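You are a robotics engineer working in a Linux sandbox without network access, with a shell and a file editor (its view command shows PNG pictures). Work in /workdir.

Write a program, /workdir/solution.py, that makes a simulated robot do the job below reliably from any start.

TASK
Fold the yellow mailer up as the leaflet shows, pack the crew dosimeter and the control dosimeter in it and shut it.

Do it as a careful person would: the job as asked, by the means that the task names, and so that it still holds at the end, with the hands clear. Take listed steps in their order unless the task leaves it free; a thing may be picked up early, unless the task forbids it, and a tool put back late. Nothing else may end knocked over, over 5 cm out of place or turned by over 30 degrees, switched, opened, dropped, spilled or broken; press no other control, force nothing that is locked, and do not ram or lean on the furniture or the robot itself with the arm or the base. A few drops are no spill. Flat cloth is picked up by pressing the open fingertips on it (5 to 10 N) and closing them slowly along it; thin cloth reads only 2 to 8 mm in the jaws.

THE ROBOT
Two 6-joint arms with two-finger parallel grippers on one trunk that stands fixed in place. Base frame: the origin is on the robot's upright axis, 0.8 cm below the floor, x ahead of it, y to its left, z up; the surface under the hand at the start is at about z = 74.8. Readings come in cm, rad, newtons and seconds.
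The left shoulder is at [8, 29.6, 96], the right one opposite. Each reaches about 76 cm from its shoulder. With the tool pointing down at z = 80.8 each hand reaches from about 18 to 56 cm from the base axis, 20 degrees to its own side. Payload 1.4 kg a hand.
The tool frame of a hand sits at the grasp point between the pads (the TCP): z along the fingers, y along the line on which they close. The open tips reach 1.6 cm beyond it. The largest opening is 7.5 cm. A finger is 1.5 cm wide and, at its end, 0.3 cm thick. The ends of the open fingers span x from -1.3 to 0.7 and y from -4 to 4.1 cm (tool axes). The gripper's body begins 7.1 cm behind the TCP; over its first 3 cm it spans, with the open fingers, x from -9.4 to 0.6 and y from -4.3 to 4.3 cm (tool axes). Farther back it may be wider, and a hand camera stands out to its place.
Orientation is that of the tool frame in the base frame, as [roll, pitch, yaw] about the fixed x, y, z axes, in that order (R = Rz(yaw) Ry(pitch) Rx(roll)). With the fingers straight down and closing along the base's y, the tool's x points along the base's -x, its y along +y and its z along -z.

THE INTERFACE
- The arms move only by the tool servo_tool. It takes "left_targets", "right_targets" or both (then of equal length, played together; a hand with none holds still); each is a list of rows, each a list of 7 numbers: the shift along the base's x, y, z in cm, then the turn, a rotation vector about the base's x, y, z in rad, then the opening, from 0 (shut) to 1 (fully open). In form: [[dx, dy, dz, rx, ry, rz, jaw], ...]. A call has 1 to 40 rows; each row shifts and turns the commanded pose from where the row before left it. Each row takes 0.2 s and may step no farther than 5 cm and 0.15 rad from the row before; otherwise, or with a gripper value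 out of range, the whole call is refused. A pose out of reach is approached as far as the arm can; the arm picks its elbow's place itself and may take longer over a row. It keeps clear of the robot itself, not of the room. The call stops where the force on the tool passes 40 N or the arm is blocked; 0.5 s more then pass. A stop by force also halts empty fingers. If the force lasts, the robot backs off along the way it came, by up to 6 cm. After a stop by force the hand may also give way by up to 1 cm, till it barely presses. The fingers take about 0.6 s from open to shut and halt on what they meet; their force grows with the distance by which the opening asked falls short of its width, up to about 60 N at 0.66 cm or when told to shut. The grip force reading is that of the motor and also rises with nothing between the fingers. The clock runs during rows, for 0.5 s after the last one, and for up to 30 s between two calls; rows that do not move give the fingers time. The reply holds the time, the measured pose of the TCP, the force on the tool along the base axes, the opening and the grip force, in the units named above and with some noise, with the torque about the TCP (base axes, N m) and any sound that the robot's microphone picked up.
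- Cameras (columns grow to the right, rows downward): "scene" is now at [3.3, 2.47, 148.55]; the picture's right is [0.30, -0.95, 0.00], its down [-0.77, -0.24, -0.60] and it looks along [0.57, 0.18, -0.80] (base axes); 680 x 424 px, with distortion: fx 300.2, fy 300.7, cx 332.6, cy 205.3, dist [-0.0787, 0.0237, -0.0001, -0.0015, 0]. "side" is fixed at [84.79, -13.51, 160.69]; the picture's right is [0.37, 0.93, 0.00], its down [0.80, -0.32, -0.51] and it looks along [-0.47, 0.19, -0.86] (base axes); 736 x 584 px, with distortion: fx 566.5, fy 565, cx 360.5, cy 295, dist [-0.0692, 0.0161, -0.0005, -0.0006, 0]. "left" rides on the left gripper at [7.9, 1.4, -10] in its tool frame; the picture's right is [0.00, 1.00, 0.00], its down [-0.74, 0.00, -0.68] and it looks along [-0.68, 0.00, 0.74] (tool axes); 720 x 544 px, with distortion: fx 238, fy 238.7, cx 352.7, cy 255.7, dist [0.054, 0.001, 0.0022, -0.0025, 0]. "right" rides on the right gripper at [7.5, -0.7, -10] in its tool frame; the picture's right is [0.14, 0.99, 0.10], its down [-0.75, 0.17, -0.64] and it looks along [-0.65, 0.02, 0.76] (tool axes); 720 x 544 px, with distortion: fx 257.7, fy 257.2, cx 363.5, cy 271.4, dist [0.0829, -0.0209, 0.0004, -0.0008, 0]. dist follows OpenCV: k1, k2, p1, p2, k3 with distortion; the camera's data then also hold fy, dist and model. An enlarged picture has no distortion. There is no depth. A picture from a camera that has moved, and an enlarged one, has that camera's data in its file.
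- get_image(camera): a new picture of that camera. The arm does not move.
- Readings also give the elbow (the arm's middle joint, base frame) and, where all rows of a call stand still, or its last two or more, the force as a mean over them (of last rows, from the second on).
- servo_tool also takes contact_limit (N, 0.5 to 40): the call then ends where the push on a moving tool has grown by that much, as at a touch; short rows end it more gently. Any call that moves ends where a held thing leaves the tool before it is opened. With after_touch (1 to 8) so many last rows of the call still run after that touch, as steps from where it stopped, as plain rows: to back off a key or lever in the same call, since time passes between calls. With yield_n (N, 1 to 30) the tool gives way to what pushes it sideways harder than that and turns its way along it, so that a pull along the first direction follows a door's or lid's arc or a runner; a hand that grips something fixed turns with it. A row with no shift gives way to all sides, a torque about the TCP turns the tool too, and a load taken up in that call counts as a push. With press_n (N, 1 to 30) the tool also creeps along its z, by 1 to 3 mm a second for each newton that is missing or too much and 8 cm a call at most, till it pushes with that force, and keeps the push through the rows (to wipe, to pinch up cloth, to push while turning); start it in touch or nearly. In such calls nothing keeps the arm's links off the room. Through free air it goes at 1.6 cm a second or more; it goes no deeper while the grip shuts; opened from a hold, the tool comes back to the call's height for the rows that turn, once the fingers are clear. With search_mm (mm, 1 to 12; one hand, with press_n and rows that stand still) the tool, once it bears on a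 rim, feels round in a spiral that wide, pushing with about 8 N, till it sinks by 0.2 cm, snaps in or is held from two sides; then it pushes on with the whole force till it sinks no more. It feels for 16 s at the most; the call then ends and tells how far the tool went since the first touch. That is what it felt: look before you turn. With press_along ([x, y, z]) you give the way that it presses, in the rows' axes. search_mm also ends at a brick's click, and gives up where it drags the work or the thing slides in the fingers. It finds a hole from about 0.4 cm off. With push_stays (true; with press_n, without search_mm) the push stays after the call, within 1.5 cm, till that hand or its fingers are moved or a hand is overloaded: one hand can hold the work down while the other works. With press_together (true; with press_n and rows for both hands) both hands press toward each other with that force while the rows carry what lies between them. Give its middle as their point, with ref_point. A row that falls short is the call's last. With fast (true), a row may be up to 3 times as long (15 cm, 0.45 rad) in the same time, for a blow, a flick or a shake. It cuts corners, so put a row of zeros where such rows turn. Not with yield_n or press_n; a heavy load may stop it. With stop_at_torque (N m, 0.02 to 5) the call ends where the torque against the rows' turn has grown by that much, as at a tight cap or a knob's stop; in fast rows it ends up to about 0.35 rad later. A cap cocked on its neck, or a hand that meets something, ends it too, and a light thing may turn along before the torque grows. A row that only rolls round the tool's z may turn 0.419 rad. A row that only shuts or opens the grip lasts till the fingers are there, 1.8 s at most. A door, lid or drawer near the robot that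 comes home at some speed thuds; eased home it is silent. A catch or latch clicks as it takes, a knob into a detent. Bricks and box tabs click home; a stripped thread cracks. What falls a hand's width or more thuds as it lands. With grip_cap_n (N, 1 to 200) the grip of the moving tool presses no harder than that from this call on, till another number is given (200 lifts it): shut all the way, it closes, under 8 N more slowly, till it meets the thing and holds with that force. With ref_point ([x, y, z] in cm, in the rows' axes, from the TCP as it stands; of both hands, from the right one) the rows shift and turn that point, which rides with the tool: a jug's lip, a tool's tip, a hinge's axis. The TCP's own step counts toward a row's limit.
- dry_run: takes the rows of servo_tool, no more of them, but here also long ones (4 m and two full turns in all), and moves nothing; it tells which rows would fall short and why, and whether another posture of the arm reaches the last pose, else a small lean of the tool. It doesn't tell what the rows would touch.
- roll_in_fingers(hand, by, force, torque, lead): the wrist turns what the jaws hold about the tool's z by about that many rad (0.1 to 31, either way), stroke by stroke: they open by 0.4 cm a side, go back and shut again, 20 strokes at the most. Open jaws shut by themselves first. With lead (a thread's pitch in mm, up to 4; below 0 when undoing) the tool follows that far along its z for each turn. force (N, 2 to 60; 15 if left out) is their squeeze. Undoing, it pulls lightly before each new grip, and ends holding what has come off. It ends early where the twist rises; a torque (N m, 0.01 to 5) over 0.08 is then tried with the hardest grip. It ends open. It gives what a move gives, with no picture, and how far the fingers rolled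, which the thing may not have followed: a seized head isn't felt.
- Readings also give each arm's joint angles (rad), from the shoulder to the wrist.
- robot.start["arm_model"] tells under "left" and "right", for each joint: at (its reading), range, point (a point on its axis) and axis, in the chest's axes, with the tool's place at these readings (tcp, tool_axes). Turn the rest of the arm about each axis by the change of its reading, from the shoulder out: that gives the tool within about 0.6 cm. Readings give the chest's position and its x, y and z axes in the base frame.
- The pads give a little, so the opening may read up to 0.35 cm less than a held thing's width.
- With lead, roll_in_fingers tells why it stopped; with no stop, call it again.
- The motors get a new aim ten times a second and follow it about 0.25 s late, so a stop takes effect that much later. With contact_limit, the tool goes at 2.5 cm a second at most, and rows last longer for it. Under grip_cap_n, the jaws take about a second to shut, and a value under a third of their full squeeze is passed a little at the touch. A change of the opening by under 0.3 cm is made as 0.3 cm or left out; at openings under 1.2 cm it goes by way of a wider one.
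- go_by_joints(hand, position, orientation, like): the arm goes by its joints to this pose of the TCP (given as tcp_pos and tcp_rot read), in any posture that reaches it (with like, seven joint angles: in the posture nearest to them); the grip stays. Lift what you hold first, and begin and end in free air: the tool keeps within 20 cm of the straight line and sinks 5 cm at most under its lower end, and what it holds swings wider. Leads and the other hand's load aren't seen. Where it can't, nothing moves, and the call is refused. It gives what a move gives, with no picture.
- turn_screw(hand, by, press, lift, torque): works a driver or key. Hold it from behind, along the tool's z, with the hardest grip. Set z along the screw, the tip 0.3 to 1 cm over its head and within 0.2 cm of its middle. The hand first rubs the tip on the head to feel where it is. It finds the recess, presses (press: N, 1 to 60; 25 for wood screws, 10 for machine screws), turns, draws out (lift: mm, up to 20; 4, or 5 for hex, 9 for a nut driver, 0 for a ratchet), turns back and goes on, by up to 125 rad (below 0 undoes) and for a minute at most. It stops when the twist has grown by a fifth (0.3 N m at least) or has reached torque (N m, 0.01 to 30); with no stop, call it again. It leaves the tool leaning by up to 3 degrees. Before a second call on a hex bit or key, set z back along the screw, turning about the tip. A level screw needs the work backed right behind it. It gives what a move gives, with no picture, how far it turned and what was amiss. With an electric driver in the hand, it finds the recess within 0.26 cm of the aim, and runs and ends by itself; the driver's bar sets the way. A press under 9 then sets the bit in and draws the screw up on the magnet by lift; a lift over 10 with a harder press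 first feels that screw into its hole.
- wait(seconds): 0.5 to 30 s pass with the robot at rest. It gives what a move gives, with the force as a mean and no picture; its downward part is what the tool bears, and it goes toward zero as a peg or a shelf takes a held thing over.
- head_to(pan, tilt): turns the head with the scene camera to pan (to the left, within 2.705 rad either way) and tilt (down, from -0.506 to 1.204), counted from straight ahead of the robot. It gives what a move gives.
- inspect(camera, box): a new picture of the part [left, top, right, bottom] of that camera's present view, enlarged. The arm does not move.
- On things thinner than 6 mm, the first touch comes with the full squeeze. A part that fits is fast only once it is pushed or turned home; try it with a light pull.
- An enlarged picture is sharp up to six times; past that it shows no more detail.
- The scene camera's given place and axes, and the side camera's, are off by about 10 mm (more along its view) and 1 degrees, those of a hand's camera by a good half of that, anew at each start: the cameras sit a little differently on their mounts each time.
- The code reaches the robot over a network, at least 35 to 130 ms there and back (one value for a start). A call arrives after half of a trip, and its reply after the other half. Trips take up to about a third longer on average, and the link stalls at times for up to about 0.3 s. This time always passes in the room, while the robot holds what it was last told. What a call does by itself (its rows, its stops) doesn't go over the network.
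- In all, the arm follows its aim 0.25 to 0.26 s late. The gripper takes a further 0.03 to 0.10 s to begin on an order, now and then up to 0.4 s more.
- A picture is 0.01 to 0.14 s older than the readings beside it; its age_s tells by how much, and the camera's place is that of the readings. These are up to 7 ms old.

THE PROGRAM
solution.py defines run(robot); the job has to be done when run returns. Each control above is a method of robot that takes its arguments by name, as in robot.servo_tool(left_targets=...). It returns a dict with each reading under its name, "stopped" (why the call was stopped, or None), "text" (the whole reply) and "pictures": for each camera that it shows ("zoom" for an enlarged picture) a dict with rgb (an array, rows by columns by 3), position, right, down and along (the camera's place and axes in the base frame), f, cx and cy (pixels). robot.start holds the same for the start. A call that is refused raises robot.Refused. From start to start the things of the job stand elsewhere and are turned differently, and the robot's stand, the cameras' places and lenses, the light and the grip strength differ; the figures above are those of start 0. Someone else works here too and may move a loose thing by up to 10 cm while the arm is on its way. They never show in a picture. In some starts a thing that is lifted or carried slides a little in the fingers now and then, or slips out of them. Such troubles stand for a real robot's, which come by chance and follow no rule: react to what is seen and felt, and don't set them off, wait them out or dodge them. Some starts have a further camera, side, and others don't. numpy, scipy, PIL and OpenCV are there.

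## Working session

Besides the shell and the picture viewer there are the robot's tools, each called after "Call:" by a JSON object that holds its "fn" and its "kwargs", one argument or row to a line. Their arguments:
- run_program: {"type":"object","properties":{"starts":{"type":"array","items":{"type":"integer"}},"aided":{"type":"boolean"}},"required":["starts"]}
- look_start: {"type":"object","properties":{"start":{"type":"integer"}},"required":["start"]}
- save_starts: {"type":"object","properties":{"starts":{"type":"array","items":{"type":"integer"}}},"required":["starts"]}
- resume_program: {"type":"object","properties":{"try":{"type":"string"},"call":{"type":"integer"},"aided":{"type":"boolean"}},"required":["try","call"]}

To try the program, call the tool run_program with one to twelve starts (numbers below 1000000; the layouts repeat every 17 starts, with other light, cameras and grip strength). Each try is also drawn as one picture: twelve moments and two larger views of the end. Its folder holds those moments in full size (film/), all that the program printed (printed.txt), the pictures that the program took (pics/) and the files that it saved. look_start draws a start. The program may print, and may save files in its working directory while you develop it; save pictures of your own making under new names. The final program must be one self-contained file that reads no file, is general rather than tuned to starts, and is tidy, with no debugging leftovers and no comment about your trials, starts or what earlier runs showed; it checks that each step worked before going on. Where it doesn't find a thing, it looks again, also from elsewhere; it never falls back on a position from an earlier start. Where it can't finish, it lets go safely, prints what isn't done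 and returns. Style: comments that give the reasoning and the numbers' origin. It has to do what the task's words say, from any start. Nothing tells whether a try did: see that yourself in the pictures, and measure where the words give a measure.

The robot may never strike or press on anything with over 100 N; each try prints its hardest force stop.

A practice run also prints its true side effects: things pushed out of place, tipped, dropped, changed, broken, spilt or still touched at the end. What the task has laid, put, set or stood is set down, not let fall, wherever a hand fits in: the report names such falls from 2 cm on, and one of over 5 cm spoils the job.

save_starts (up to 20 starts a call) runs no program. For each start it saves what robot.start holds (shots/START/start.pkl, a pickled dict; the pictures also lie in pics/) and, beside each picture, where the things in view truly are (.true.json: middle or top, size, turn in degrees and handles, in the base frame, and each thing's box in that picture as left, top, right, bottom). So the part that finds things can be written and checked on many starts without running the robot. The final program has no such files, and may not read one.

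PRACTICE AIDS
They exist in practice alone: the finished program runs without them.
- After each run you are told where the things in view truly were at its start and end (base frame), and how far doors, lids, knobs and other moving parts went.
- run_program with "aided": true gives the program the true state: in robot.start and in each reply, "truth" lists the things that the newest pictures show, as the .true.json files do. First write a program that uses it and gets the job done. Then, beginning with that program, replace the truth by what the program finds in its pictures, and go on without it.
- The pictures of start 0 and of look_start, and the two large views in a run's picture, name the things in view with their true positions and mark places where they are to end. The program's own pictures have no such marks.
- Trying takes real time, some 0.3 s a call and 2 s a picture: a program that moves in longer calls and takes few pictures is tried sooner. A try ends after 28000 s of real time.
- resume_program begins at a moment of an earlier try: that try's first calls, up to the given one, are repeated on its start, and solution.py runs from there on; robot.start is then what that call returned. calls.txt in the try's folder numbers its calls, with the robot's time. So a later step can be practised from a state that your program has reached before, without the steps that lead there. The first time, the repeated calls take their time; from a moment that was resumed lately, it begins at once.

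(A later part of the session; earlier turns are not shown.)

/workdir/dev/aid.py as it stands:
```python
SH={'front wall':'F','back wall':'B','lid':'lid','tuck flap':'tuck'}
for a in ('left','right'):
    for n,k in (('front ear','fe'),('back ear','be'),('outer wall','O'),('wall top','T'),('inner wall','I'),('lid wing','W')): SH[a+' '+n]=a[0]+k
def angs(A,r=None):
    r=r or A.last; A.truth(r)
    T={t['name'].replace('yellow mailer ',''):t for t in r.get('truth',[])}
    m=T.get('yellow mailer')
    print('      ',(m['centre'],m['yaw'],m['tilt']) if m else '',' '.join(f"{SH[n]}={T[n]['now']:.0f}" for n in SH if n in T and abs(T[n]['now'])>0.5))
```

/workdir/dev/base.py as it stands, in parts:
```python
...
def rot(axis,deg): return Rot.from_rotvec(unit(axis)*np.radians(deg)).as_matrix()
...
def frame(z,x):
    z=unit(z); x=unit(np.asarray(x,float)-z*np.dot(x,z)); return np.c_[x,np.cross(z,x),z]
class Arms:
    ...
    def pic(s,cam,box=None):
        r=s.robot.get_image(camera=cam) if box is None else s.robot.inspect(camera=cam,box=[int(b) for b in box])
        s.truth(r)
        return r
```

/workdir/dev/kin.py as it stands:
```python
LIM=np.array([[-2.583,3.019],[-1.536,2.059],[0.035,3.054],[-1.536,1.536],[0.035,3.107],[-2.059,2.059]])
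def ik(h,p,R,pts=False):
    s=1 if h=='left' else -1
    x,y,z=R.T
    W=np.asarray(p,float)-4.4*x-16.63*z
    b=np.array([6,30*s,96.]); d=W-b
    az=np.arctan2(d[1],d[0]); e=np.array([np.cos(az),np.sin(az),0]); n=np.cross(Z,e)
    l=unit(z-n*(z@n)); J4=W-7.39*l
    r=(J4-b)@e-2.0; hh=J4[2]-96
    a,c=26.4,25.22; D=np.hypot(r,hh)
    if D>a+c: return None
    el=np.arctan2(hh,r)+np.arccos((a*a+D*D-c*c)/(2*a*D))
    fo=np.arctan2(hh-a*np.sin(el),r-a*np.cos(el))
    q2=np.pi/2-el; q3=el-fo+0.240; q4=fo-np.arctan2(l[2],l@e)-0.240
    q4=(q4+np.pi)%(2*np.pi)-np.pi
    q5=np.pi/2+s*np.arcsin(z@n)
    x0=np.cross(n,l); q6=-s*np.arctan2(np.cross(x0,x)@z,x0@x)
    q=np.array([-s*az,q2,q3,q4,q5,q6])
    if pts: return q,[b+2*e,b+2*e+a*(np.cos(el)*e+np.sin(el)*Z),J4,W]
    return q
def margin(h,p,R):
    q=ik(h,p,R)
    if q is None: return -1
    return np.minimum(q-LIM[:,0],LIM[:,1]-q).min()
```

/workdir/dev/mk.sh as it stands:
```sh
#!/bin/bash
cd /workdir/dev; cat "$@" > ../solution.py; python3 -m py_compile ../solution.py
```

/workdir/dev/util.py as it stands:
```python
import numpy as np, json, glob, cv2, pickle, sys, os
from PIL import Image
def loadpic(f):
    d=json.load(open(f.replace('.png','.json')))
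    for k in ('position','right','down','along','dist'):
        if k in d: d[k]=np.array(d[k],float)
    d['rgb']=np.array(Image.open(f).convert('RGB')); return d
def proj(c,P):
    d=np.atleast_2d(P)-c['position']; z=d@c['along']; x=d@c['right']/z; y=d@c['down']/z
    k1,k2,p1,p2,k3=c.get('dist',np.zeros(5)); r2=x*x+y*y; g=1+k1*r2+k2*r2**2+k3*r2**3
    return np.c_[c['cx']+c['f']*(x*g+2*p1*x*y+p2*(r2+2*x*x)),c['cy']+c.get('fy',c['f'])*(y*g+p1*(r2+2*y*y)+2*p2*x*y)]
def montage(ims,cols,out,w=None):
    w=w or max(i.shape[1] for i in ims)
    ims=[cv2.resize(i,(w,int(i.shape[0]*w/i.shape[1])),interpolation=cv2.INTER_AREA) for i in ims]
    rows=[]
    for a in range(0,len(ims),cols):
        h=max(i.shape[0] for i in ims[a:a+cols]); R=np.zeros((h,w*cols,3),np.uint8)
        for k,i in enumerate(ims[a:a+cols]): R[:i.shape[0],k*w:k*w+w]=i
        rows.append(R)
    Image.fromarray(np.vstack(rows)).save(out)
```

```bash
cd /workdir; head -22 runs/006_start2/printed.txt | grep -v '^   '; cat > dev/m.py <<'E'
#!/usr/bin/env python3
import sys; sys.path.insert(0,'/workdir/dev')
from util import *
# m.py run pattern cols width [slice]
run=sorted(glob.glob('/workdir/runs/*'))[-1] if sys.argv[1]=='-' else glob.glob(f'/workdir/runs/{int(sys.argv[1]):03d}_*')[0]
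fs=[f for f in sorted(glob.glob(run+'/pics/*'+sys.argv[2]+'*.png')) if not os.path.basename(f).startswith('000')]
if len(sys.argv)>5: fs=eval('fs['+sys.argv[5]+']')
ims=[]
for f in fs:
    im=np.array(Image.open(f).convert('RGB')); cv2.putText(im,os.path.basename(f)[:-4],(5,22),0,.7,(255,255,255),2); ims.append(im)
montage(ims,int(sys.argv[3]),'/tmp/a.png',int(sys.argv[4])); print(run,len(fs))
E
chmod +x dev/m.py; dev/m.py - '' 3 600
```

```text
4.2  | l [41.22  4.76 82.39] e[-0.07 -0.03 -0.01] a[ 0.1 -0.1 -0.3] F[-2.5, 2.1, 0.1] g0.0 | r [ 43.04 -19.15  82.47] e[ 0.08 -0.    0.07] a[-0.6 -0.3  0.2] F[-2.4, 0.6, 0.7] g0.0
5.2  | l [41.41  4.76 77.54] e[ 0.12 -0.03  0.14] a[ 0.1 -0.1 -0.1] F[-1.8, 0.5, 2.4] g0.0 | r [ 43.12 -19.24  77.04] e[ 0.16 -0.09  0.14] a[-0.4 -0.1  0.2] F[-1.0, 0.9, 0.9] g0.0
6.4  | l [41.28  4.71 77.05] e[-0.01 -0.08  0.05] a[ 0.1 -0.1 -0.1] F[0.7, 0.5, -0.5] g0.0 | r [ 43.06 -19.22  76.8 ] e[ 0.1  -0.07  0.2 ] a[-0.4  0.1  0.2] F[-1.0, -0.3, -0.4] g0.0
7.5  | l [41.34  4.7  76.85] e[ 0.05 -0.09  0.25] a[-0.1 -0.3 -0.1] F[0.2, -0.2, 0.4] g0.0 | r [ 42.96 -19.22  76.43] e[-0.   -0.07  0.13] a[-0.4  0.4  0.2] F[-0.4, 0.3, -0.1] g0.0
8.7  | l [41.27  4.76 76.54] e[-0.02 -0.03  0.34] a[ 0.1 -0.1 -0.1] F[-0.6, 0.4, 0.5] g0.0 | r [ 42.97 -19.19  76.07] e[ 0.01 -0.04  0.07] a[-0.4  0.3  0.2] F[-0.2, 0.3, 0.4] g0.0
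9.9  | l [41.27  4.76 76.5 ] e[-0.02 -0.03  0.7 ] a[ 0.1 -0.1 -0.1] F[-0.4, 0.7, 2.8] g0.0 | r [ 43.05 -19.2   75.91] e[ 0.09 -0.05  0.21] a[-0.4 -0.   0.2] F[0.2, 0.3, 0.0] g0.0
11.1  | l [41.27  4.73 76.47] e[-0.02 -0.06  1.07] a[ 0.1 -0.1 -0.1] F[-1.7, 1.0, 3.5] g0.0 | r [ 42.95 -19.15  75.54] e[-0.01 -0.    0.14] a[-0.4  0.1  0.3] F[-1.0, -0.8, -1.0] g0.0
12.2  | l [41.36  4.65 76.45] e[ 0.07 -0.14  1.45] a[-0.4 -0.1 -0.1] F[-1.0, 1.2, 1.9] g0.0 | r [ 42.98 -19.18  75.51] e[ 0.02 -0.03  0.41] a[-0.4  0.1  0.2] F[-1.7, 0.0, 1.0] g0.0
13.4  | l [41.34  4.62 76.39] e[ 0.05 -0.17  1.79] a[-0.5 -0.  -0.1] F[-1.4, 1.9, 7.8] g0.0 | r [ 43.   -19.19  75.5 ] e[ 0.04 -0.04  0.7 ] a[-0.2  0.2  0.2] F[-1.0, 0.7, 2.0] g0.0
14.6  | l [41.36  4.6  76.34] e[ 0.07 -0.19  2.14] a[-1.4  0.4 -0. ] F[-2.1, 3.3, 9.5] g0.0 | r [ 43.02 -19.12  75.43] e[0.06 0.03 0.93] a[0.  0.3 0.1] F[-2.2, -1.6, 3.1] g0.0
15.5  | r [ 42.88 -19.05  77.05] e[-0.08  0.1  -0.35] a[0.1 0.6 0.2] F[1.5, -0.5, -1.2] g0.0
/workdir/runs/006_start2 3
```

View /tmp/a.png

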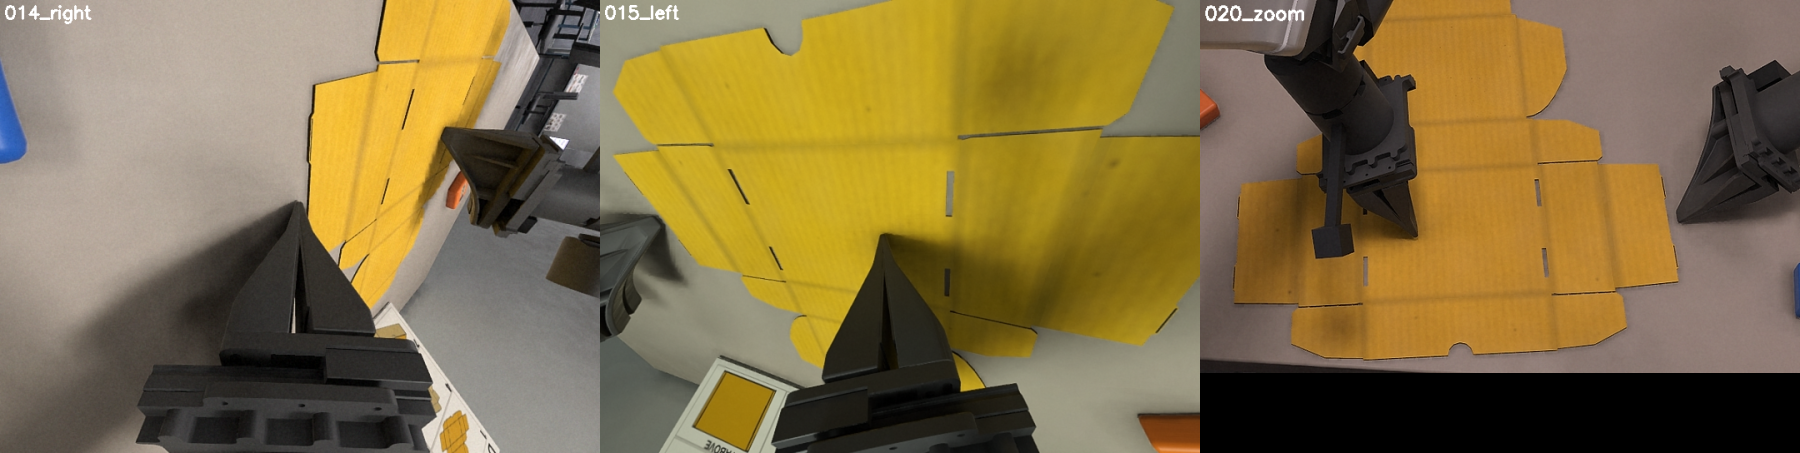

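```bash
cd /workdir/dev; cat > e2.py <<'E'
def run(robot):
    A=Arms(robot); robot.head_to(pan=0,tilt=1.1)
    c=np.array([41.5,1.8,74.4]); M=rot(Z,-86); P=lambda x,y,z: c+M@[x,y,z]
    def T(x,y,z,R,j=None): return (P(x,y,z)-1.6*R[:,2],R,j)
    def go(**k): s=A.go(**k); angs(A); return s
    def shot(): angs(A,A.pic('scene',[240,110,480,260]))
    RL=M@frame([.6,0,-1],[0,-1,0]); RR=M@frame([-1,0,-1],[0,-1,0])
    go(left=T(-3,0,6,RL,0),right=T(20,0,6,RR,0),speed=20)
    go(left=T(-3,0,-2.5,RL),right=T(20,0,-.4,RR),speed=6)
    for x in (19,18.5,18,17.5):
        go(right=T(x,0,-.3,RR),speed=3)
    A.pic('right')
    for x,z in ((17.7,.5),(17.7,1),(17.6,2),(17,3),(15,3),(13,3)):
        go(right=T(x,0,z,RR),speed=3,tag=f'{x} {z}')
    A.pic('right'); shot()
    for x,z in ((11,3),(14,1),(9,3),(13,1),(8,3.5),(13,1),(7,3.5),(12,2)):
        go(right=T(x,0,z,RR),speed=6,tag=f'{x} {z}')
    shot()
    for i in range(3): angs(A,robot.wait(seconds=4))
E
./mk.sh base.py kin.py aid.py e2.py
```

```text
(no output)
```

Call:
{"fn": "run_program", "kwargs": {
  "starts": [2],
  "aided": true
}}

```text
start 2: the program ran to its end; ended at 42 s after 28 calls; force stops 0; side effects: cm box is still touched; picture: runs/007_start2/film.png
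truly, at the start (base frame, cm): yellow mailer middle [41.5, 1.8, 74.5], turned -86.0 degrees; crew dosimeter middle [55.3, 28.2, 75.4], turned -135.0 degrees; yellow mailer inside top [42.0, 1.9, 74.6], turned -86.0 degrees; control dosimeter middle [35.5, -31.3, 75.4], turned 84.0 degrees; yellow mailer right front ear middle [33.3, -9.5, 74.5], turned to -0.0 degrees (shut 90.0, open 0.0); yellow mailer right wall top middle [42.4, -11.8, 74.5], turned to 0.0 degrees (shut 90.0, open 0.0); yellow mailer right outer wall middle [42.2, -9.0, 74.5], turned to 0.0 degrees (shut 90.0, open 0.0); yellow mailer right inner wall middle [42.6, -14.6, 74.5], turned to 0.0 degrees (shut 90.0, open 0.0); yellow mailer front wall middle [32.5, 1.3, 74.5], turned to 0.0 degrees (shut 90.0, open 0.0); yellow mailer right back ear middle [51.1, -8.4, 74.5], turned to 0.0 degrees (shut 90.0, open 0.0); yellow mailer left front ear middle [32.0, 12.0, 74.5], turned to -0.0 degrees (shut 90.0, open 0.0); yellow mailer back wall middle [50.6, 2.4, 74.5], turned to -0.0 degrees (shut 90.0, open 0.0); yellow mailer left outer wall middle [40.8, 12.6, 74.5], turned to 0.0 degrees (shut 90.0, open 0.0); yellow mailer left wall top middle [40.7, 15.5, 74.5], turned to 0.0 degrees (shut 90.0, open 0.0); yellow mailer right lid wing middle [60.4, -6.3, 74.5], turned to 0.0 degrees (shut 90.0, open 0.0); yellow mailer left back ear middle [49.7, 13.2, 74.5], turned to 0.0 degrees (shut 90.0, open 0.0)
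truly, at the end (base frame, cm): yellow mailer middle [41.9, 1.1, 74.5], turned -86.0 degrees; crew dosimeter middle [55.3, 28.2, 75.4], turned -135.0 degrees; yellow mailer inside top [42.3, 1.2, 74.6], turned -86.0 degrees; control dosimeter middle [35.5, -31.3, 75.4], turned 84.0 degrees; yellow mailer right wall top middle [42.7, -12.5, 74.5], turned to -0.0 degrees (shut 90.0, open 0.0); yellow mailer right outer wall middle [42.6, -9.7, 74.5], turned to 0.0 degrees (shut 90.0, open 0.0); yellow mailer right inner wall middle [42.9, -15.3, 74.5], turned to -0.0 degrees (shut 90.0, open 0.0); yellow mailer left outer wall middle [41.2, 11.9, 74.5], turned to 0.0 degrees (shut 90.0, open 0.0); yellow mailer left wall top middle [41.0, 14.8, 74.5], turned to -0.0 degrees (shut 90.0, open 0.0); yellow mailer right back ear middle [51.5, -9.1, 74.5], turned to 0.0 degrees (shut 90.0, open 0.0); yellow mailer right front ear middle [33.7, -10.2, 74.5], turned to 0.0 degrees (shut 90.0, open 0.0); yellow mailer back wall middle [50.9, 1.7, 74.5], turned to 0.0 degrees (shut 90.0, open 0.0); yellow mailer left back ear middle [50.1, 12.5, 74.5], turned to 0.0 degrees (shut 90.0, open 0.0); yellow mailer front wall middle [32.9, 0.6, 74.5], turned to 0.0 degrees (shut 90.0, open 0.0); yellow mailer left front ear middle [32.3, 11.3, 74.5], turned to 0.0 degrees (shut 90.0, open 0.0); yellow mailer left inner wall middle [40.8, 17.5, 74.5], turned to -0.0 degrees (shut 90.0, open 0.0)
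truly, parts that move: yellow mailer right front ear turns from 90 (shut) to 0 (open) degrees: -0 at the start, -0 to -0 on the way, 0 at the end; yellow mailer right wall top turns from 90 (shut) to 0 (open) degrees: 0 at the start, 0 to 0 on the way, -0 at the end; yellow mailer right outer wall turns from 90 (shut) to 0 (open) degrees: 0 at the start, 0 to 0 on the way, 0 at the end; yellow mailer right inner wall turns from 90 (shut) to 0 (open) degrees: 0 at the start, 0 to 0 on the way, -0 at the end; yellow mailer front wall turns from 90 (shut) to 0 (open) degrees: 0 at the start, 0 to 0 on the way, 0 at the end; yellow mailer right back ear turns from 90 (shut) to 0 (open) degrees: 0 at the start, 0 to 0 on the way, 0 at the end; yellow mailer left front ear turns from 90 (shut) to 0 (open) degrees: -0 at the start, -0 to -0 on the way, 0 at the end; yellow mailer back wall turns from 90 (shut) to 0 (open) degrees: -0 at the start, -0 to -0 on the way, 0 at the end
.2  | r [ 43.16 -18.72  75.53] e[ 0.29 -0.94  0.3 ] a[-0.1  0.5 -1.2] F[1.5, -3.6, 3.6] g0.0
       ([41.9, 1.2, 74.5], -86.0, 0) 
8.9  | r [ 43.17 -18.53  75.55] e[ 0.34 -1.25  0.32] a[-0.4  0.4 -1.3] F[-0.3, -5.2, 2.8] g0.0
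       ([41.9, 1.2, 74.5], -86.0, 0) 
9.7  | r [ 43.16 -18.45  75.55] e[ 0.36 -1.66  0.32] a[-0.7  0.5 -1.7] F[-0.2, -7.9, 4.5] g0.0
       ([41.9, 1.2, 74.5], -86.0, 0) 
10.8 17.7 0.5 | r [ 43.17 -18.42  75.75] e[ 0.36 -1.43 -0.28] a[-1.3  0.4 -1.4] F[2.4, -3.7, 0.6] g0.0
       ([41.9, 1.2, 74.5], -86.0, 0) 
11.6 17.7 1 | r [ 42.94 -17.27  76.1 ] e[ 0.13 -0.28 -0.43] a[-1.1 -0.   0.3] F[1.3, -0.4, 0.1] g0.0
       ([41.9, 1.2, 74.5], -86.0, 0) 
12.5 17.6 2 | r [ 42.84 -17.24  76.92] e[ 0.03 -0.35 -0.61] a[-1.1 -0.   0.1] F[0.3, -0.3, -0.9] g0.0
       ([41.9, 1.2, 74.5], -86.0, 0) 
13.5 17 3 | r [ 42.87 -16.54  77.92] e[ 0.11 -0.25 -0.61] a[-1.  -0.1 -0. ] F[1.4, 0.4, -0.9] g0.0
       ([41.9, 1.2, 74.5], -86.0, 0) 
14.9 15 3 | r [ 42.62 -14.61  78.08] e[-0.01 -0.32 -0.45] a[-0.9  0.3 -0.1] F[2.9, -0.9, -0.6] g0.0
       ([41.9, 1.2, 74.5], -86.0, 0) 
16.3 13 3 | r [ 42.55 -12.57  78.1 ] e[ 0.06 -0.27 -0.43] a[-0.8  0.3 -0.1] F[0.1, 0.3, 0.0] g0.0
       ([41.9, 1.2, 74.5], -86.0, 0) 
       ([41.9, 1.2, 74.5], -86.0, 0) 
17.4 11 3 | r [ 42.43 -10.45  78.15] e[ 0.08 -0.15 -0.38] a[-0.5  0.4 -0.1] F[0.1, -1.2, -0.6] g0.0
       ([41.9, 1.2, 74.5], -86.0, 0) 
18.8 14 1 | r [ 42.69 -13.28  76.57] e[0.13 0.01 0.04] a[-0.4 -0.3 -0.1] F[0.6, 0.1, -0.2] g0.0
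       ([41.9, 1.2, 74.5], -86.0, 0) 
20.3 9 3 | r [42.19 -8.33 78.32] e[-0.02 -0.02 -0.21] a[ 0.3  0.4 -0. ] F[-0.5, 0.5, 0.2] g0.0
       ([41.9, 1.2, 74.5], -86.0, 0) 
21.7 13 1 | r [ 42.65 -12.35  76.64] e[ 0.16 -0.05  0.11] a[-0.3 -0.2 -0.1] F[-2.4, -0.4, 0.1] g0.0
       ([41.9, 1.2, 74.5], -86.0, 0) 
23.3 8 3.5 | r [41.98 -7.4  78.67] e[-0.16 -0.09 -0.36] a[0.1 0.9 0.1] F[-0.1, -0.2, 0.5] g0.0
       ([41.9, 1.2, 74.5], -86.0, 0) 
24.9 13 1 | r [ 42.66 -12.22  76.61] e[0.17 0.08 0.08] a[-0.3 -0.3 -0.1] F[-0.7, 0.3, 1.0] g0.0
       ([41.9, 1.2, 74.5], -86.0, 0) 
26.6 7 3.5 | r [41.9  -6.37 78.74] e[-0.17 -0.06 -0.29] a[ 0.1  0.7 -0. ] F[0.0, -0.1, 0.0] g0.0
       ([41.9, 1.1, 74.5], -86.0, 0) 
28.2 12 2 | r [ 42.58 -11.34  77.66] e[ 0.16 -0.04  0.13] a[-0.2 -0.3 -0.1] F[-1.8, 0.9, 0.0] g0.0
       ([41.9, 1.1, 74.5], -86.0, 0) 
       ([41.9, 1.1, 74.5], -86.0, 0) 
       ([41.9, 1.1, 74.5], -86.0, 0) 
       ([41.9, 1.1, 74.5], -86.0, 0) 
       ([41.9, 1.1, 74.5], -86.0, 0)
```

```bash
cd /workdir; cat $(ls -d runs/*|tail -1)/printed.txt; dev/m.py - '' 2 700
```

```text
4.2  | l [41.14  5.65 81.77] e[-0.09  0.04 -0.  ] a[ 0.2 -0.3  0.1] F[-3.0, 2.0, 0.3] g0.0 | r [ 43.06 -19.32  81.56] e[ 0.09 -0.04  0.03] a[-0.2 -0.3 -0. ] F[-0.1, 0.2, 1.0] g0.0
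       ([41.5, 1.8, 74.5], -86.0, 0) 
6.4  | l [41.7   4.94 76.17] e[ 0.47 -0.67  2.9 ] a[-2.9 -0.3 -0.2] F[-1.7, 3.6, 12.3] g0.0 | r [ 43.01 -19.27  75.47] e[0.04 0.01 0.34] a[-0.1 -0.  -0. ] F[-1.2, 0.6, 1.9] g0.0
       ([41.9, 1.2, 74.5], -86.0, 0) 
7.4  | r [ 43.1  -18.91  75.57] e[ 0.2  -0.63  0.34] a[-0.1  0.3 -0.8] F[1.4, -2.6, 2.4] g0.0
       ([41.9, 1.2, 74.5], -86.0, 0) 
8.2  | r [ 43.16 -18.72  75.53] e[ 0.29 -0.94  0.3 ] a[-0.1  0.5 -1.2] F[1.5, -3.6, 3.6] g0.0
       ([41.9, 1.2, 74.5], -86.0, 0) 
8.9  | r [ 43.17 -18.53  75.55] e[ 0.34 -1.25  0.32] a[-0.4  0.4 -1.3] F[-0.3, -5.2, 2.8] g0.0
       ([41.9, 1.2, 74.5], -86.0, 0) 
9.7  | r [ 43.16 -18.45  75.55] e[ 0.36 -1.66  0.32] a[-0.7  0.5 -1.7] F[-0.2, -7.9, 4.5] g0.0
       ([41.9, 1.2, 74.5], -86.0, 0) 
10.8 17.7 0.5 | r [ 43.17 -18.42  75.75] e[ 0.36 -1.43 -0.28] a[-1.3  0.4 -1.4] F[2.4, -3.7, 0.6] g0.0
       ([41.9, 1.2, 74.5], -86.0, 0) 
11.6 17.7 1 | r [ 42.94 -17.27  76.1 ] e[ 0.13 -0.28 -0.43] a[-1.1 -0.   0.3] F[1.3, -0.4, 0.1] g0.0
       ([41.9, 1.2, 74.5], -86.0, 0) 
12.5 17.6 2 | r [ 42.84 -17.24  76.92] e[ 0.03 -0.35 -0.61] a[-1.1 -0.   0.1] F[0.3, -0.3, -0.9] g0.0
       ([41.9, 1.2, 74.5], -86.0, 0) 
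13.5 17 3 | r [ 42.87 -16.54  77.92] e[ 0.11 -0.25 -0.61] a[-1.  -0.1 -0. ] F[1.4, 0.4, -0.9] g0.0
       ([41.9, 1.2, 74.5], -86.0, 0) 
14.9 15 3 | r [ 42.62 -14.61  78.08] e[-0.01 -0.32 -0.45] a[-0.9  0.3 -0.1] F[2.9, -0.9, -0.6] g0.0
       ([41.9, 1.2, 74.5], -86.0, 0) 
16.3 13 3 | r [ 42.55 -12.57  78.1 ] e[ 0.06 -0.27 -0.43] a[-0.8  0.3 -0.1] F[0.1, 0.3, 0.0] g0.0
       ([41.9, 1.2, 74.5], -86.0, 0) 
       ([41.9, 1.2, 74.5], -86.0, 0) 
17.4 11 3 | r [ 42.43 -10.45  78.15] e[ 0.08 -0.15 -0.38] a[-0.5  0.4 -0.1] F[0.1, -1.2, -0.6] g0.0
       ([41.9, 1.2, 74.5], -86.0, 0) 
18.8 14 1 | r [ 42.69 -13.28  76.57] e[0.13 0.01 0.04] a[-0.4 -0.3 -0.1] F[0.6, 0.1, -0.2] g0.0
       ([41.9, 1.2, 74.5], -86.0, 0) 
20.3 9 3 | r [42.19 -8.33 78.32] e[-0.02 -0.02 -0.21] a[ 0.3  0.4 -0. ] F[-0.5, 0.5, 0.2] g0.0
       ([41.9, 1.2, 74.5], -86.0, 0) 
21.7 13 1 | r [ 42.65 -12.35  76.64] e[ 0.16 -0.05  0.11] a[-0.3 -0.2 -0.1] F[-2.4, -0.4, 0.1] g0.0
       ([41.9, 1.2, 74.5], -86.0, 0) 
23.3 8 3.5 | r [41.98 -7.4  78.67] e[-0.16 -0.09 -0.36] a[0.1 0.9 0.1] F[-0.1, -0.2, 0.5] g0.0
       ([41.9, 1.2, 74.5], -86.0, 0) 
24.9 13 1 | r [ 42.66 -12.22  76.61] e[0.17 0.08 0.08] a[-0.3 -0.3 -0.1] F[-0.7, 0.3, 1.0] g0.0
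       ([41.9, 1.2, 74.5], -86.0, 0) 
26.6 7 3.5 | r [41.9  -6.37 78.74] e[-0.17 -0.06 -0.29] a[ 0.1  0.7 -0. ] F[0.0, -0.1, 0.0] g0.0
       ([41.9, 1.1, 74.5], -86.0, 0) 
28.2 12 2 | r [ 42.58 -11.34  77.66] e[ 0.16 -0.04  0.13] a[-0.2 -0.3 -0.1] F[-1.8, 0.9, 0.0] g0.0
       ([41.9, 1.1, 74.5], -86.0, 0) 
       ([41.9, 1.1, 74.5], -86.0, 0) 
       ([41.9, 1.1, 74.5], -86.0, 0) 
       ([41.9, 1.1, 74.5], -86.0, 0) 
       ([41.9, 1.1, 74.5], -86.0, 0) 
/workdir/runs/007_start2 4
```

View /tmp/a.png

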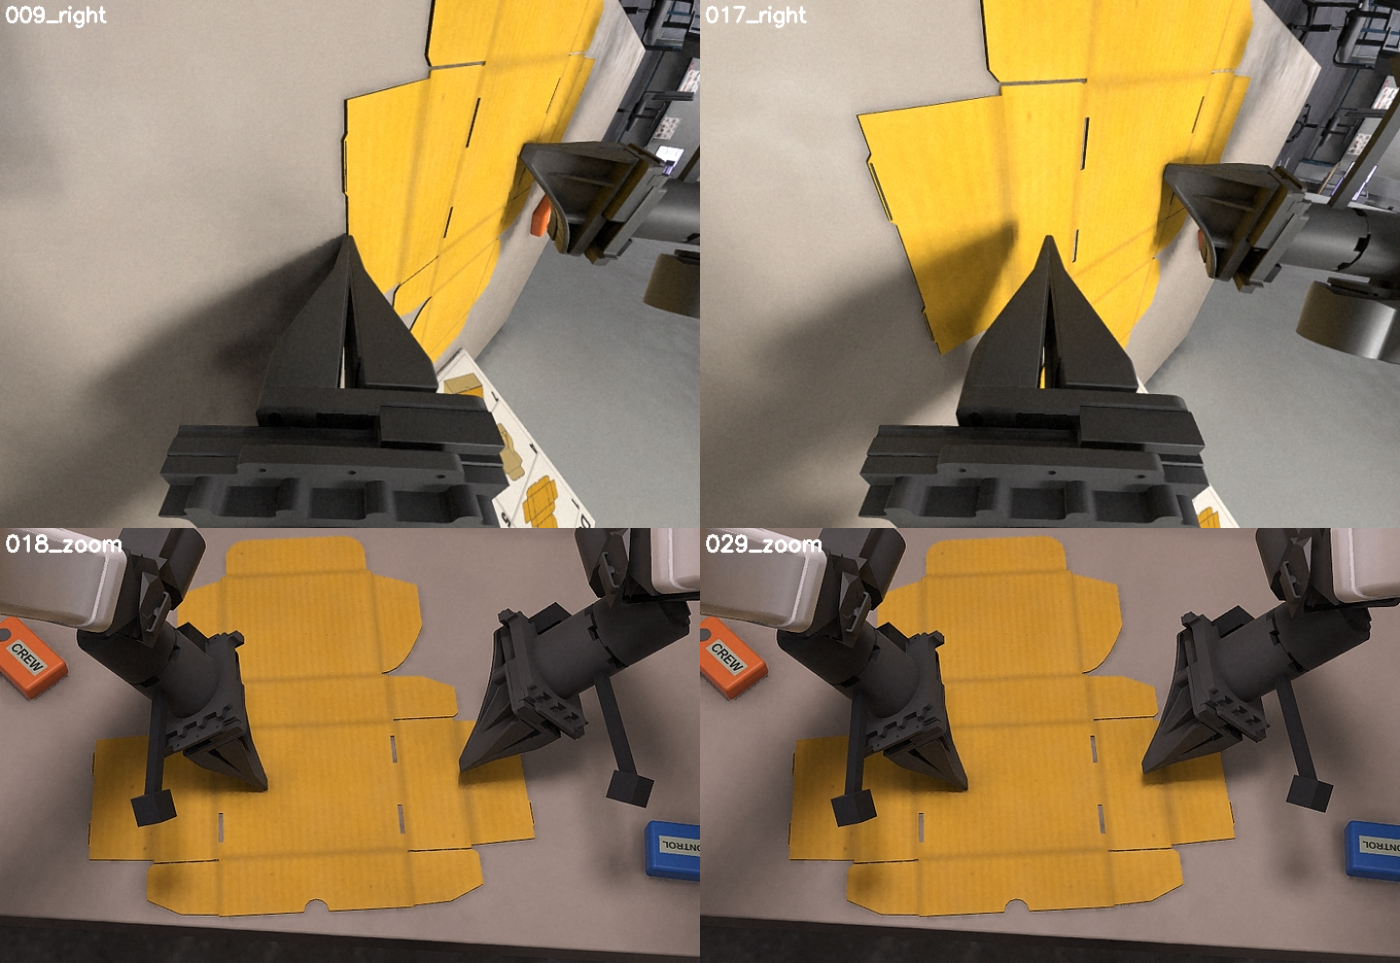

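```bash
cd /workdir/dev; cat > e2.py <<'E'
def run(robot):
    A=Arms(robot); robot.head_to(pan=0,tilt=1.1)
    c=np.array([41.5,1.8,74.4]); M=rot(Z,-86); P=lambda x,y,z: c+M@[x,y,z]
    def T(x,y,z,R,j=0): return (P(x,y,z)-1.6*R[:,2]+R[:,1]*j*3.75,R,j)
    def go(**k): s=A.go(**k); angs(A); return s
    def shot(): angs(A,A.pic('scene',[240,110,480,260]))
    RL=M@frame([.3,0,-1],[0,-1,0])
    go(left=T(-3,0,6,RL,0),speed=20)
    go(left=T(-3,0,-2.5,RL),speed=6)
    c[:2]=A.T['yellow mailer']['centre'][:2]
    for t,j in ((10,0),(3,.5),(15,.5),(25,.5),(35,.5)):
        RR=M@frame([-np.tan(np.radians(t)),0,-1],[0,-1,0])
        print('VARIANT',t,j)
        go(right=T(20.5,0,4,RR,j),speed=20)
        go(right=[T(20.5,0,-.3,RR,j),T(17.7,0,-.3,RR,j)],speed=4)
        for x,z in ((17.7,.7),(17.7,1.4),(17.7,2)):
            go(right=T(x,0,z,RR,j),speed=3,tag=f'{x} {z}')
        A.pic('right',[200,160,440,340])
        go(right=T(21,0,2.5,RR,j),speed=5)
E
./mk.sh base.py kin.py aid.py e2.py
```

```text
(no output)
```

Call:
{"fn": "run_program", "kwargs": {
  "starts": [2],
  "aided": true
}}

```text
start 2: the program ran to its end; ended at 46 s after 38 calls; force stops 0; side effects: cm box is still touched; picture: runs/008_start2/film.png
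truly, at the start (base frame, cm): yellow mailer middle [41.5, 1.8, 74.5], turned -86.0 degrees; crew dosimeter middle [55.3, 28.2, 75.4], turned -135.0 degrees; yellow mailer inside top [42.0, 1.9, 74.6], turned -86.0 degrees; control dosimeter middle [35.5, -31.3, 75.4], turned 84.0 degrees; yellow mailer right front ear middle [33.3, -9.5, 74.5], turned to -0.0 degrees (shut 90.0, open 0.0); yellow mailer right wall top middle [42.4, -11.8, 74.5], turned to 0.0 degrees (shut 90.0, open 0.0); yellow mailer right outer wall middle [42.2, -9.0, 74.5], turned to 0.0 degrees (shut 90.0, open 0.0); yellow mailer right inner wall middle [42.6, -14.6, 74.5], turned to 0.0 degrees (shut 90.0, open 0.0); yellow mailer front wall middle [32.5, 1.3, 74.5], turned to 0.0 degrees (shut 90.0, open 0.0); yellow mailer right back ear middle [51.1, -8.4, 74.5], turned to 0.0 degrees (shut 90.0, open 0.0); yellow mailer left front ear middle [32.0, 12.0, 74.5], turned to -0.0 degrees (shut 90.0, open 0.0); yellow mailer back wall middle [50.6, 2.4, 74.5], turned to -0.0 degrees (shut 90.0, open 0.0); yellow mailer left outer wall middle [40.8, 12.6, 74.5], turned to 0.0 degrees (shut 90.0, open 0.0); yellow mailer left wall top middle [40.7, 15.5, 74.5], turned to 0.0 degrees (shut 90.0, open 0.0); yellow mailer right lid wing middle [60.4, -6.3, 74.5], turned to 0.0 degrees (shut 90.0, open 0.0); yellow mailer left back ear middle [49.7, 13.2, 74.5], turned to 0.0 degrees (shut 90.0, open 0.0)
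truly, at the end (base frame, cm): yellow mailer middle [41.6, 1.8, 74.5], turned -86.0 degrees; crew dosimeter middle [55.3, 28.2, 75.4], turned -135.0 degrees; yellow mailer inside top [42.0, 1.8, 74.6], turned -86.0 degrees; control dosimeter middle [35.5, -31.3, 75.4], turned 84.0 degrees; yellow mailer right inner wall middle [42.6, -14.6, 74.5], turned to 0.0 degrees (shut 90.0, open 0.0); yellow mailer left outer wall middle [40.9, 12.6, 74.5], turned to 0.0 degrees (shut 90.0, open 0.0); yellow mailer right wall top middle [42.4, -11.9, 74.5], turned to -0.1 degrees (shut 90.0, open 0.0); yellow mailer left wall top middle [40.7, 15.4, 74.5], turned to -0.0 degrees (shut 90.0, open 0.0); yellow mailer back wall middle [50.6, 2.3, 74.5], turned to 0.0 degrees (shut 90.0, open 0.0); yellow mailer right outer wall middle [42.2, -9.0, 74.5], turned to 0.0 degrees (shut 90.0, open 0.0); yellow mailer front wall middle [32.6, 1.2, 74.5], turned to 0.0 degrees (shut 90.0, open 0.0); yellow mailer left back ear middle [49.8, 13.1, 74.5], turned to 0.0 degrees (shut 90.0, open 0.0); yellow mailer left front ear middle [32.0, 12.0, 74.5], turned to 0.0 degrees (shut 90.0, open 0.0); yellow mailer left inner wall middle [40.5, 18.2, 74.5], turned to -0.0 degrees (shut 90.0, open 0.0); yellow mailer right back ear middle [51.1, -8.5, 74.5], turned to 0.0 degrees (shut 90.0, open 0.0); yellow mailer right front ear middle [33.4, -9.6, 74.5], turned to 0.0 degrees (shut 90.0, open 0.0)
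truly, parts that move: yellow mailer right front ear turns from 90 (shut) to 0 (open) degrees: -0 at the start, -0 to -0 on the way, 0 at the end; yellow mailer right wall top turns from 90 (shut) to 0 (open) degrees: 0 at the start, -0.1 to 0 on the way, -0.1 at the end; yellow mailer right outer wall turns from 90 (shut) to 0 (open) degrees: 0 at the start, 0 to 0.1 on the way, 0 at the end; yellow mailer right inner wall turns from 90 (shut) to 0 (open) degrees: 0 at the start, 0 to 0.1 on the way, 0 at the end; yellow mailer front wall turns from 90 (shut) to 0 (open) degrees: 0 at the start, 0 to 0 on the way, 0 at the end; yellow mailer right back ear turns from 90 (shut) to 0 (open) degrees: 0 at the start, 0 to 0 on the way, 0 at the end; yellow mailer left front ear turns from 90 (shut) to 0 (open) degrees: -0 at the start, -0 to -0 on the way, 0 at the end; yellow mailer back wall turns from 90 (shut) to 0 (open) degrees: -0 at the start, -0 to -0 on the way, 0 at the end
2.75 -17.22  80.08] e[-0.08  0.04 -0.35] a[-0.2  0.4  0.1] F[-0.3, 0.4, 0.3] g3.72
       ([41.5, 1.8, 74.5], -86.0, 0) 
26.2  | r [ 42.63 -15.14  76.48] e[-0.01 -0.68  0.35] a[-1.9 -0.3  0.2] F[0.1, -2.4, 0.5] g3.76
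       ([41.6, 1.8, 74.5], -86.0, 0) 
27.2 17.7 0.7 | r [ 42.66 -15.09  76.67] e[ 0.02 -0.63 -0.46] a[-1.8 -0.1  0.2] F[-0.4, -0.2, 0.0] g3.74
       ([41.6, 1.8, 74.5], -86.0, 0) 
28.2 17.7 1.4 | r [ 42.68 -14.89  77.17] e[ 0.04 -0.43 -0.66] a[-1.2 -0.1  0.2] F[2.2, -0.2, -1.4] g3.72
       ([41.6, 1.8, 74.5], -86.0, 0) 
29.0 17.7 2 | r [ 42.61 -14.87  77.82] e[-0.03 -0.41 -0.61] a[-1.2  0.1  0.2] F[-0.4, 0.2, -0.4] g3.72
       ([41.6, 1.8, 74.5], -86.0, 0) 
30.4  | r [ 42.99 -17.73  78.45] e[ 0.12  0.03 -0.48] a[-0.7 -0.  -0. ] F[0.3, 0.1, 0.0] g3.72
       ([41.6, 1.8, 74.5], -86.0, 0) 
VARIANT 25 0.5
31.4  | r [ 42.7  -17.49  80.21] e[-0.16  0.14 -0.43] a[-0.2  0.4 -0.1] F[-2.5, 0.0, 0.0] g3.72
       ([41.6, 1.8, 74.5], -86.0, 0) 
34.0  | r [ 43.12 -16.02  76.69] e[ 0.46 -1.18  0.35] a[-2.1 -0.6 -0.8] F[0.0, -4.2, 3.7] g3.76
       ([41.6, 1.8, 74.5], -86.0, 0) 
35.0 17.7 0.7 | r [ 42.94 -15.56  76.91] e[ 0.28 -0.72 -0.43] a[-1.7 -0.5 -0.3] F[0.7, -1.2, 0.0] g3.74
       ([41.6, 1.8, 74.5], -86.0, 0) 
35.9 17.7 1.4 | r [ 42.64 -15.37  77.18] e[-0.02 -0.53 -0.86] a[-1.1  0.2 -0.2] F[-0.2, -0.2, 0.1] g3.72
       ([41.6, 1.8, 74.5], -86.0, 0) 
36.7 17.7 2 | r [ 42.59 -15.17  77.93] e[-0.07 -0.33 -0.71] a[-1.1  0.2 -0.1] F[-2.1, -1.4, -0.6] g3.72
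       ([41.6, 1.8, 74.5], -86.0, 0) 
38.2  | r [ 42.81 -18.17  78.44] e[-0.08 -0.04 -0.7 ] a[-0.6  0.4 -0.2] F[1.2, 1.0, -0.4] g3.72
       ([41.6, 1.8, 74.5], -86.0, 0) 
VARIANT 35 0.5
39.2  | r [ 42.75 -17.98  80.33] e[-0.14  0.05 -0.46] a[-0.2  0.3  0.2] F[-2.2, 0.4, 0.6] g3.72
       ([41.6, 1.8, 74.5], -86.0, 0) 
41.7  | r [ 43.32 -16.22  76.84] e[ 0.63 -0.98  0.35] a[-1.4 -0.6 -0.7] F[-1.2, -4.3, 4.5] g3.74
       ([41.6, 1.8, 74.5], -86.0, 0) 
42.7 17.7 0.7 | r [ 43.14 -15.95  77.07] e[ 0.45 -0.71 -0.42] a[-1.4 -0.6 -0.3] F[0.9, -0.9, 0.1] g3.74
       ([41.6, 1.8, 74.5], -86.0, 0) 
43.7 17.7 1.4 | r [ 42.77 -15.61  77.38] e[ 0.08 -0.37 -0.81] a[-1.3 -0.2  0.1] F[0.8, 0.0, 0.2] g3.72
       ([41.6, 1.8, 74.5], -86.0, 0) 
44.5 17.7 2 | r [ 42.66 -15.59  77.96] e[-0.03 -0.35 -0.83] a[-1.3  0.1  0.1] F[0.3, 0.2, -0.8] g3.72
       ([41.6, 1.8, 74.5], -86.0, 0) 
45.9  | r [ 42.7  -18.58  78.62] e[-0.22 -0.05 -0.67] a[-0.9  0.5  0.2] F[0.6, 0.8, -1.8] g3.72
       ([41.6, 1.8, 74.5], -86.0, 0)
```

```bash
cd /workdir; head -36 $(ls -d runs/*|tail -1)/printed.txt; dev/m.py - '' 3 560
```

```text
4.2  | l [41.34  5.35 82.06] e[0.08 0.1  0.13] a[ 0.  -0.4 -0.1] F[-2.9, 2.3, 0.2] g0.0
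       ([41.5, 1.8, 74.5], -86.0, 0) 
6.4  | l [41.45  5.2  76.25] e[ 0.19 -0.05  2.82] a[-0.7  0.1  0.1] F[-1.9, 3.2, 10.8] g0.0
       ([41.5, 1.8, 74.5], -86.0, 0) 
VARIANT 10 0
8.2  | r [ 42.71 -18.94  79.96] e[-0.24 -0.01 -0.02] a[-0.6 -0.  -0. ] F[-0.6, 0.2, 0.5] g0.0
       ([41.5, 1.8, 74.5], -86.0, 0) 
10.7  | r [ 42.73 -16.96  76.  ] e[-0.02 -0.83  0.32] a[-1.6 -0.3  0.2] F[-1.6, -4.4, 2.8] g0.0
       ([41.5, 1.8, 74.5], -86.0, 0) 
11.7 17.7 0.7 | r [ 42.75 -16.94  76.25] e[-0.   -0.81 -0.43] a[-1.5 -0.2  0.3] F[0.3, -0.7, 0.2] g0.0
       ([41.5, 1.8, 74.5], -86.0, 0) 
12.7 17.7 1.4 | r [ 42.68 -16.73  76.76] e[-0.07 -0.6  -0.62] a[-1.4  0.   0.3] F[0.5, -0.3, -0.6] g0.0
       ([41.5, 1.8, 74.5], -86.0, 0) 
13.5 17.7 2 | r [ 42.7  -16.73  77.42] e[-0.05 -0.6  -0.56] a[-1.3 -0.1  0.3] F[-0.4, 0.7, -0.7] g0.0
       ([41.5, 1.8, 74.5], -86.0, 0) 
14.9  | r [ 43.12 -19.46  78.12] e[ 0.14 -0.03 -0.36] a[-0.8 -0.2 -0. ] F[1.4, 0.0, -1.5] g0.0
       ([41.5, 1.8, 74.5], -86.0, 0) 
VARIANT 3 0.5
15.9  | r [ 42.62 -16.88  79.81] e[-0.19 -0.01 -0.29] a[0.1 0.3 0.1] F[-0.4, 0.5, -1.1] g3.72
       ([41.5, 1.8, 74.5], -86.0, 0) 
18.5  | r [ 42.78 -14.65  76.14] e[ 0.17 -0.58  0.34] a[-0.5 -0.6 -0. ] F[-2.5, -4.0, 1.5] g3.76
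       ([41.5, 1.8, 74.5], -86.0, 0) 
19.5 17.7 0.7 | r [ 42.5  -14.53  76.42] e[-0.11 -0.46 -0.38] a[-0.8  0.1  0.2] F[0.2, 0.2, -0.6] g3.72
       ([41.5, 1.8, 74.5], -86.0, 0) 
20.4 17.7 1.4 | r [ 42.57 -14.53  76.92] e[-0.04 -0.46 -0.58] a[-0.8  0.2  0.2] F[-0.2, 0.4, 0.2] g3.72
       ([41.5, 1.8, 74.5], -86.0, 0) 
21.2 17.7 2 | r [ 42.57 -14.39  77.51] e[-0.04 -0.32 -0.59] a[-0.8  0.1  0.1] F[1.8, 0.4, -0.1] g3.72
       ([41.5, 1.8, 74.5], -86.0, 0) 
22.7  | r [ 42.87 -17.38  78.18] e[ 0.03 -0.02 -0.42] a[-0.9 -0.1 -0.1] F[2.2, 0.6, -0.2] g3.72
       ([41.5, 1.8, 74.5], -86.0, 0) 
VARIANT 15 0.5
23.7  | r [ 42.75 -17.22  80.08] e[-0.08  0.04 -0.35] a[-0.2  0.4  0.1] F[-0.3, 0.4, 0.3] g3.72
       ([41.5, 1.8, 74.5], -86.0, 0) 
26.2  | r [ 42.63 -15.14  76.48] e[-0.01 -0.68  0.35] a[-1.9 -0.3  0.2] F[0.1, -2.4, 0.5] g3.76
       ([41.6, 1.8, 74.5], -86.0, 0) 
27.2 17.7 0.7 | r [ 42.66 -15.09  76.67] e[ 0.02 -0.63 -0.46] a[-1.8 -0.1  0.2] F[-0.4, -0.2, 0.0] g3.74
/workdir/runs/008_start2 5
```

View /tmp/a.png

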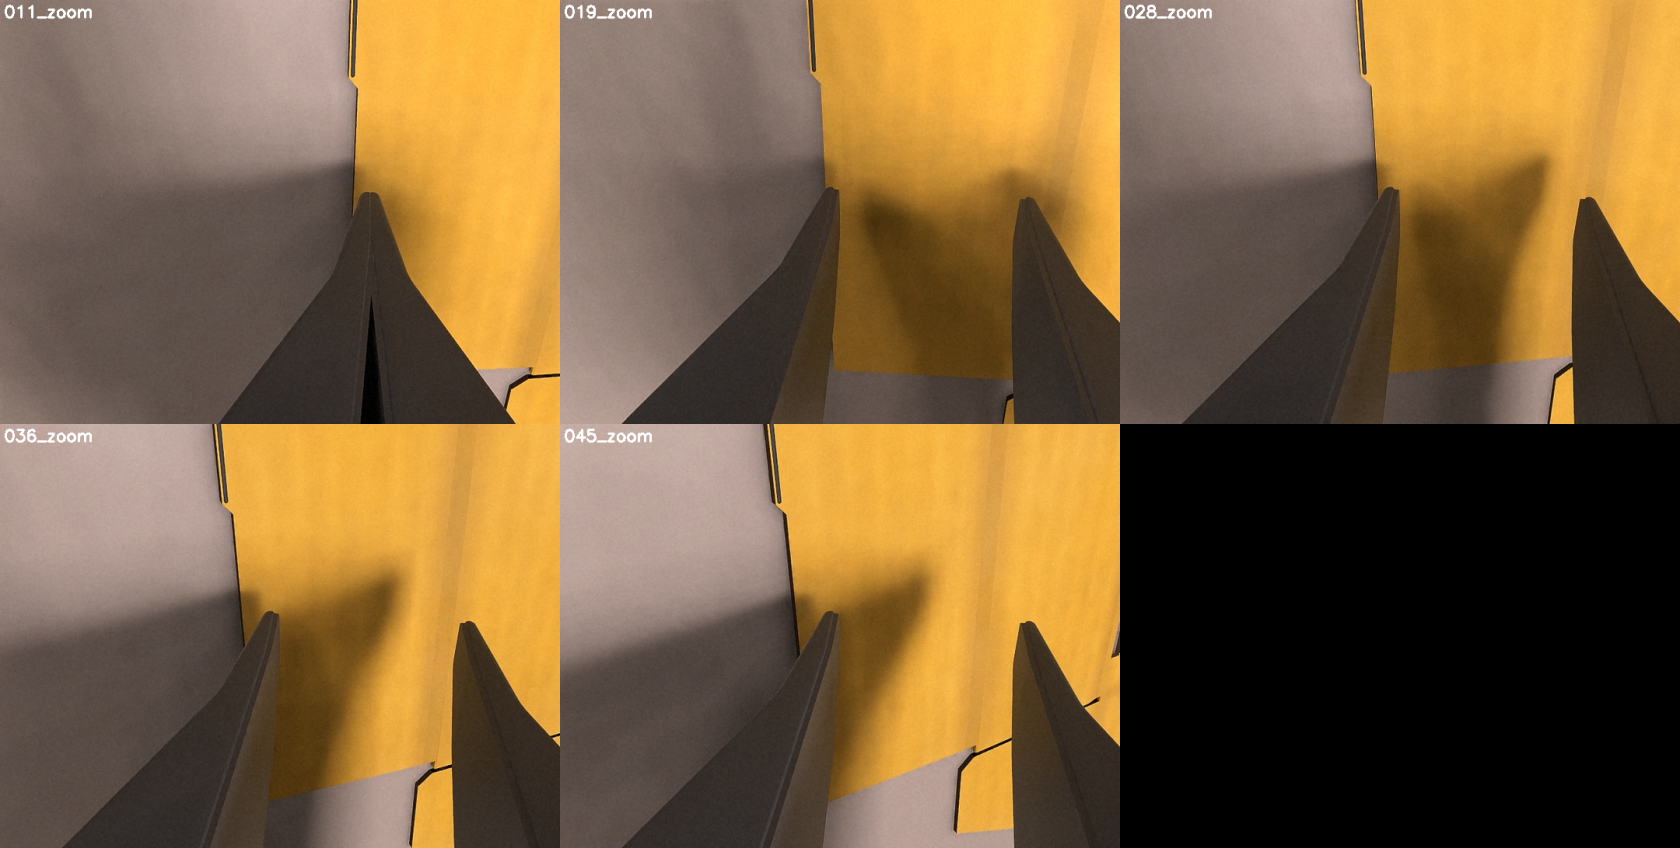

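```bash
cd /workdir/dev; cat > e2.py <<'E'
def run(robot):
    A=Arms(robot); robot.head_to(pan=0,tilt=1.1)
    c=np.array([41.5,1.8,74.4]); M=rot(Z,-86); P=lambda x,y,z: c+M@[x,y,z]
    def T(x,y,z,R,j=0): return (P(x,y,z)-1.6*R[:,2]+R[:,1]*j*3.75,R,j)
    def go(**k): s=A.go(**k); angs(A); return s
    def shot(): angs(A,A.pic('scene',[240,110,480,260]))
    RL=M@frame([.3,0,-1],[0,-1,0])
    go(left=T(-3,0,6,RL,0),speed=20)
    go(left=T(-3,0,-3.5,RL),speed=6)
    c[:2]=A.T['yellow mailer']['centre'][:2]
    for t,j,pit in ((0,0,0),(3,.5,0),(15,.5,0),(30,.5,0),(55,.5,0),(15,.5,20),(15,.5,-20)):
        RR=M@rot(X,pit)@frame([-np.tan(np.radians(t)),0,-1],[0,-1,0])
        print('VARIANT',t,j,pit)
        go(right=T(20.5,0,4,RR,j),speed=20)
        go(right=[T(20.5,0,-.3,RR,j),T(16.3,0,-.3,RR,j)],speed=4)
        A.pic('right',[290,210,370,270])
        for x,z in ((16.3,.7),(16.3,1.4),(16.3,2)):
            go(right=T(x,0,z,RR,j),speed=1,tag=f'{x} {z}')
        go(right=T(21,0,2.5,RR,j),speed=5)
E
./mk.sh base.py kin.py aid.py e2.py
```

```text
(no output)
```

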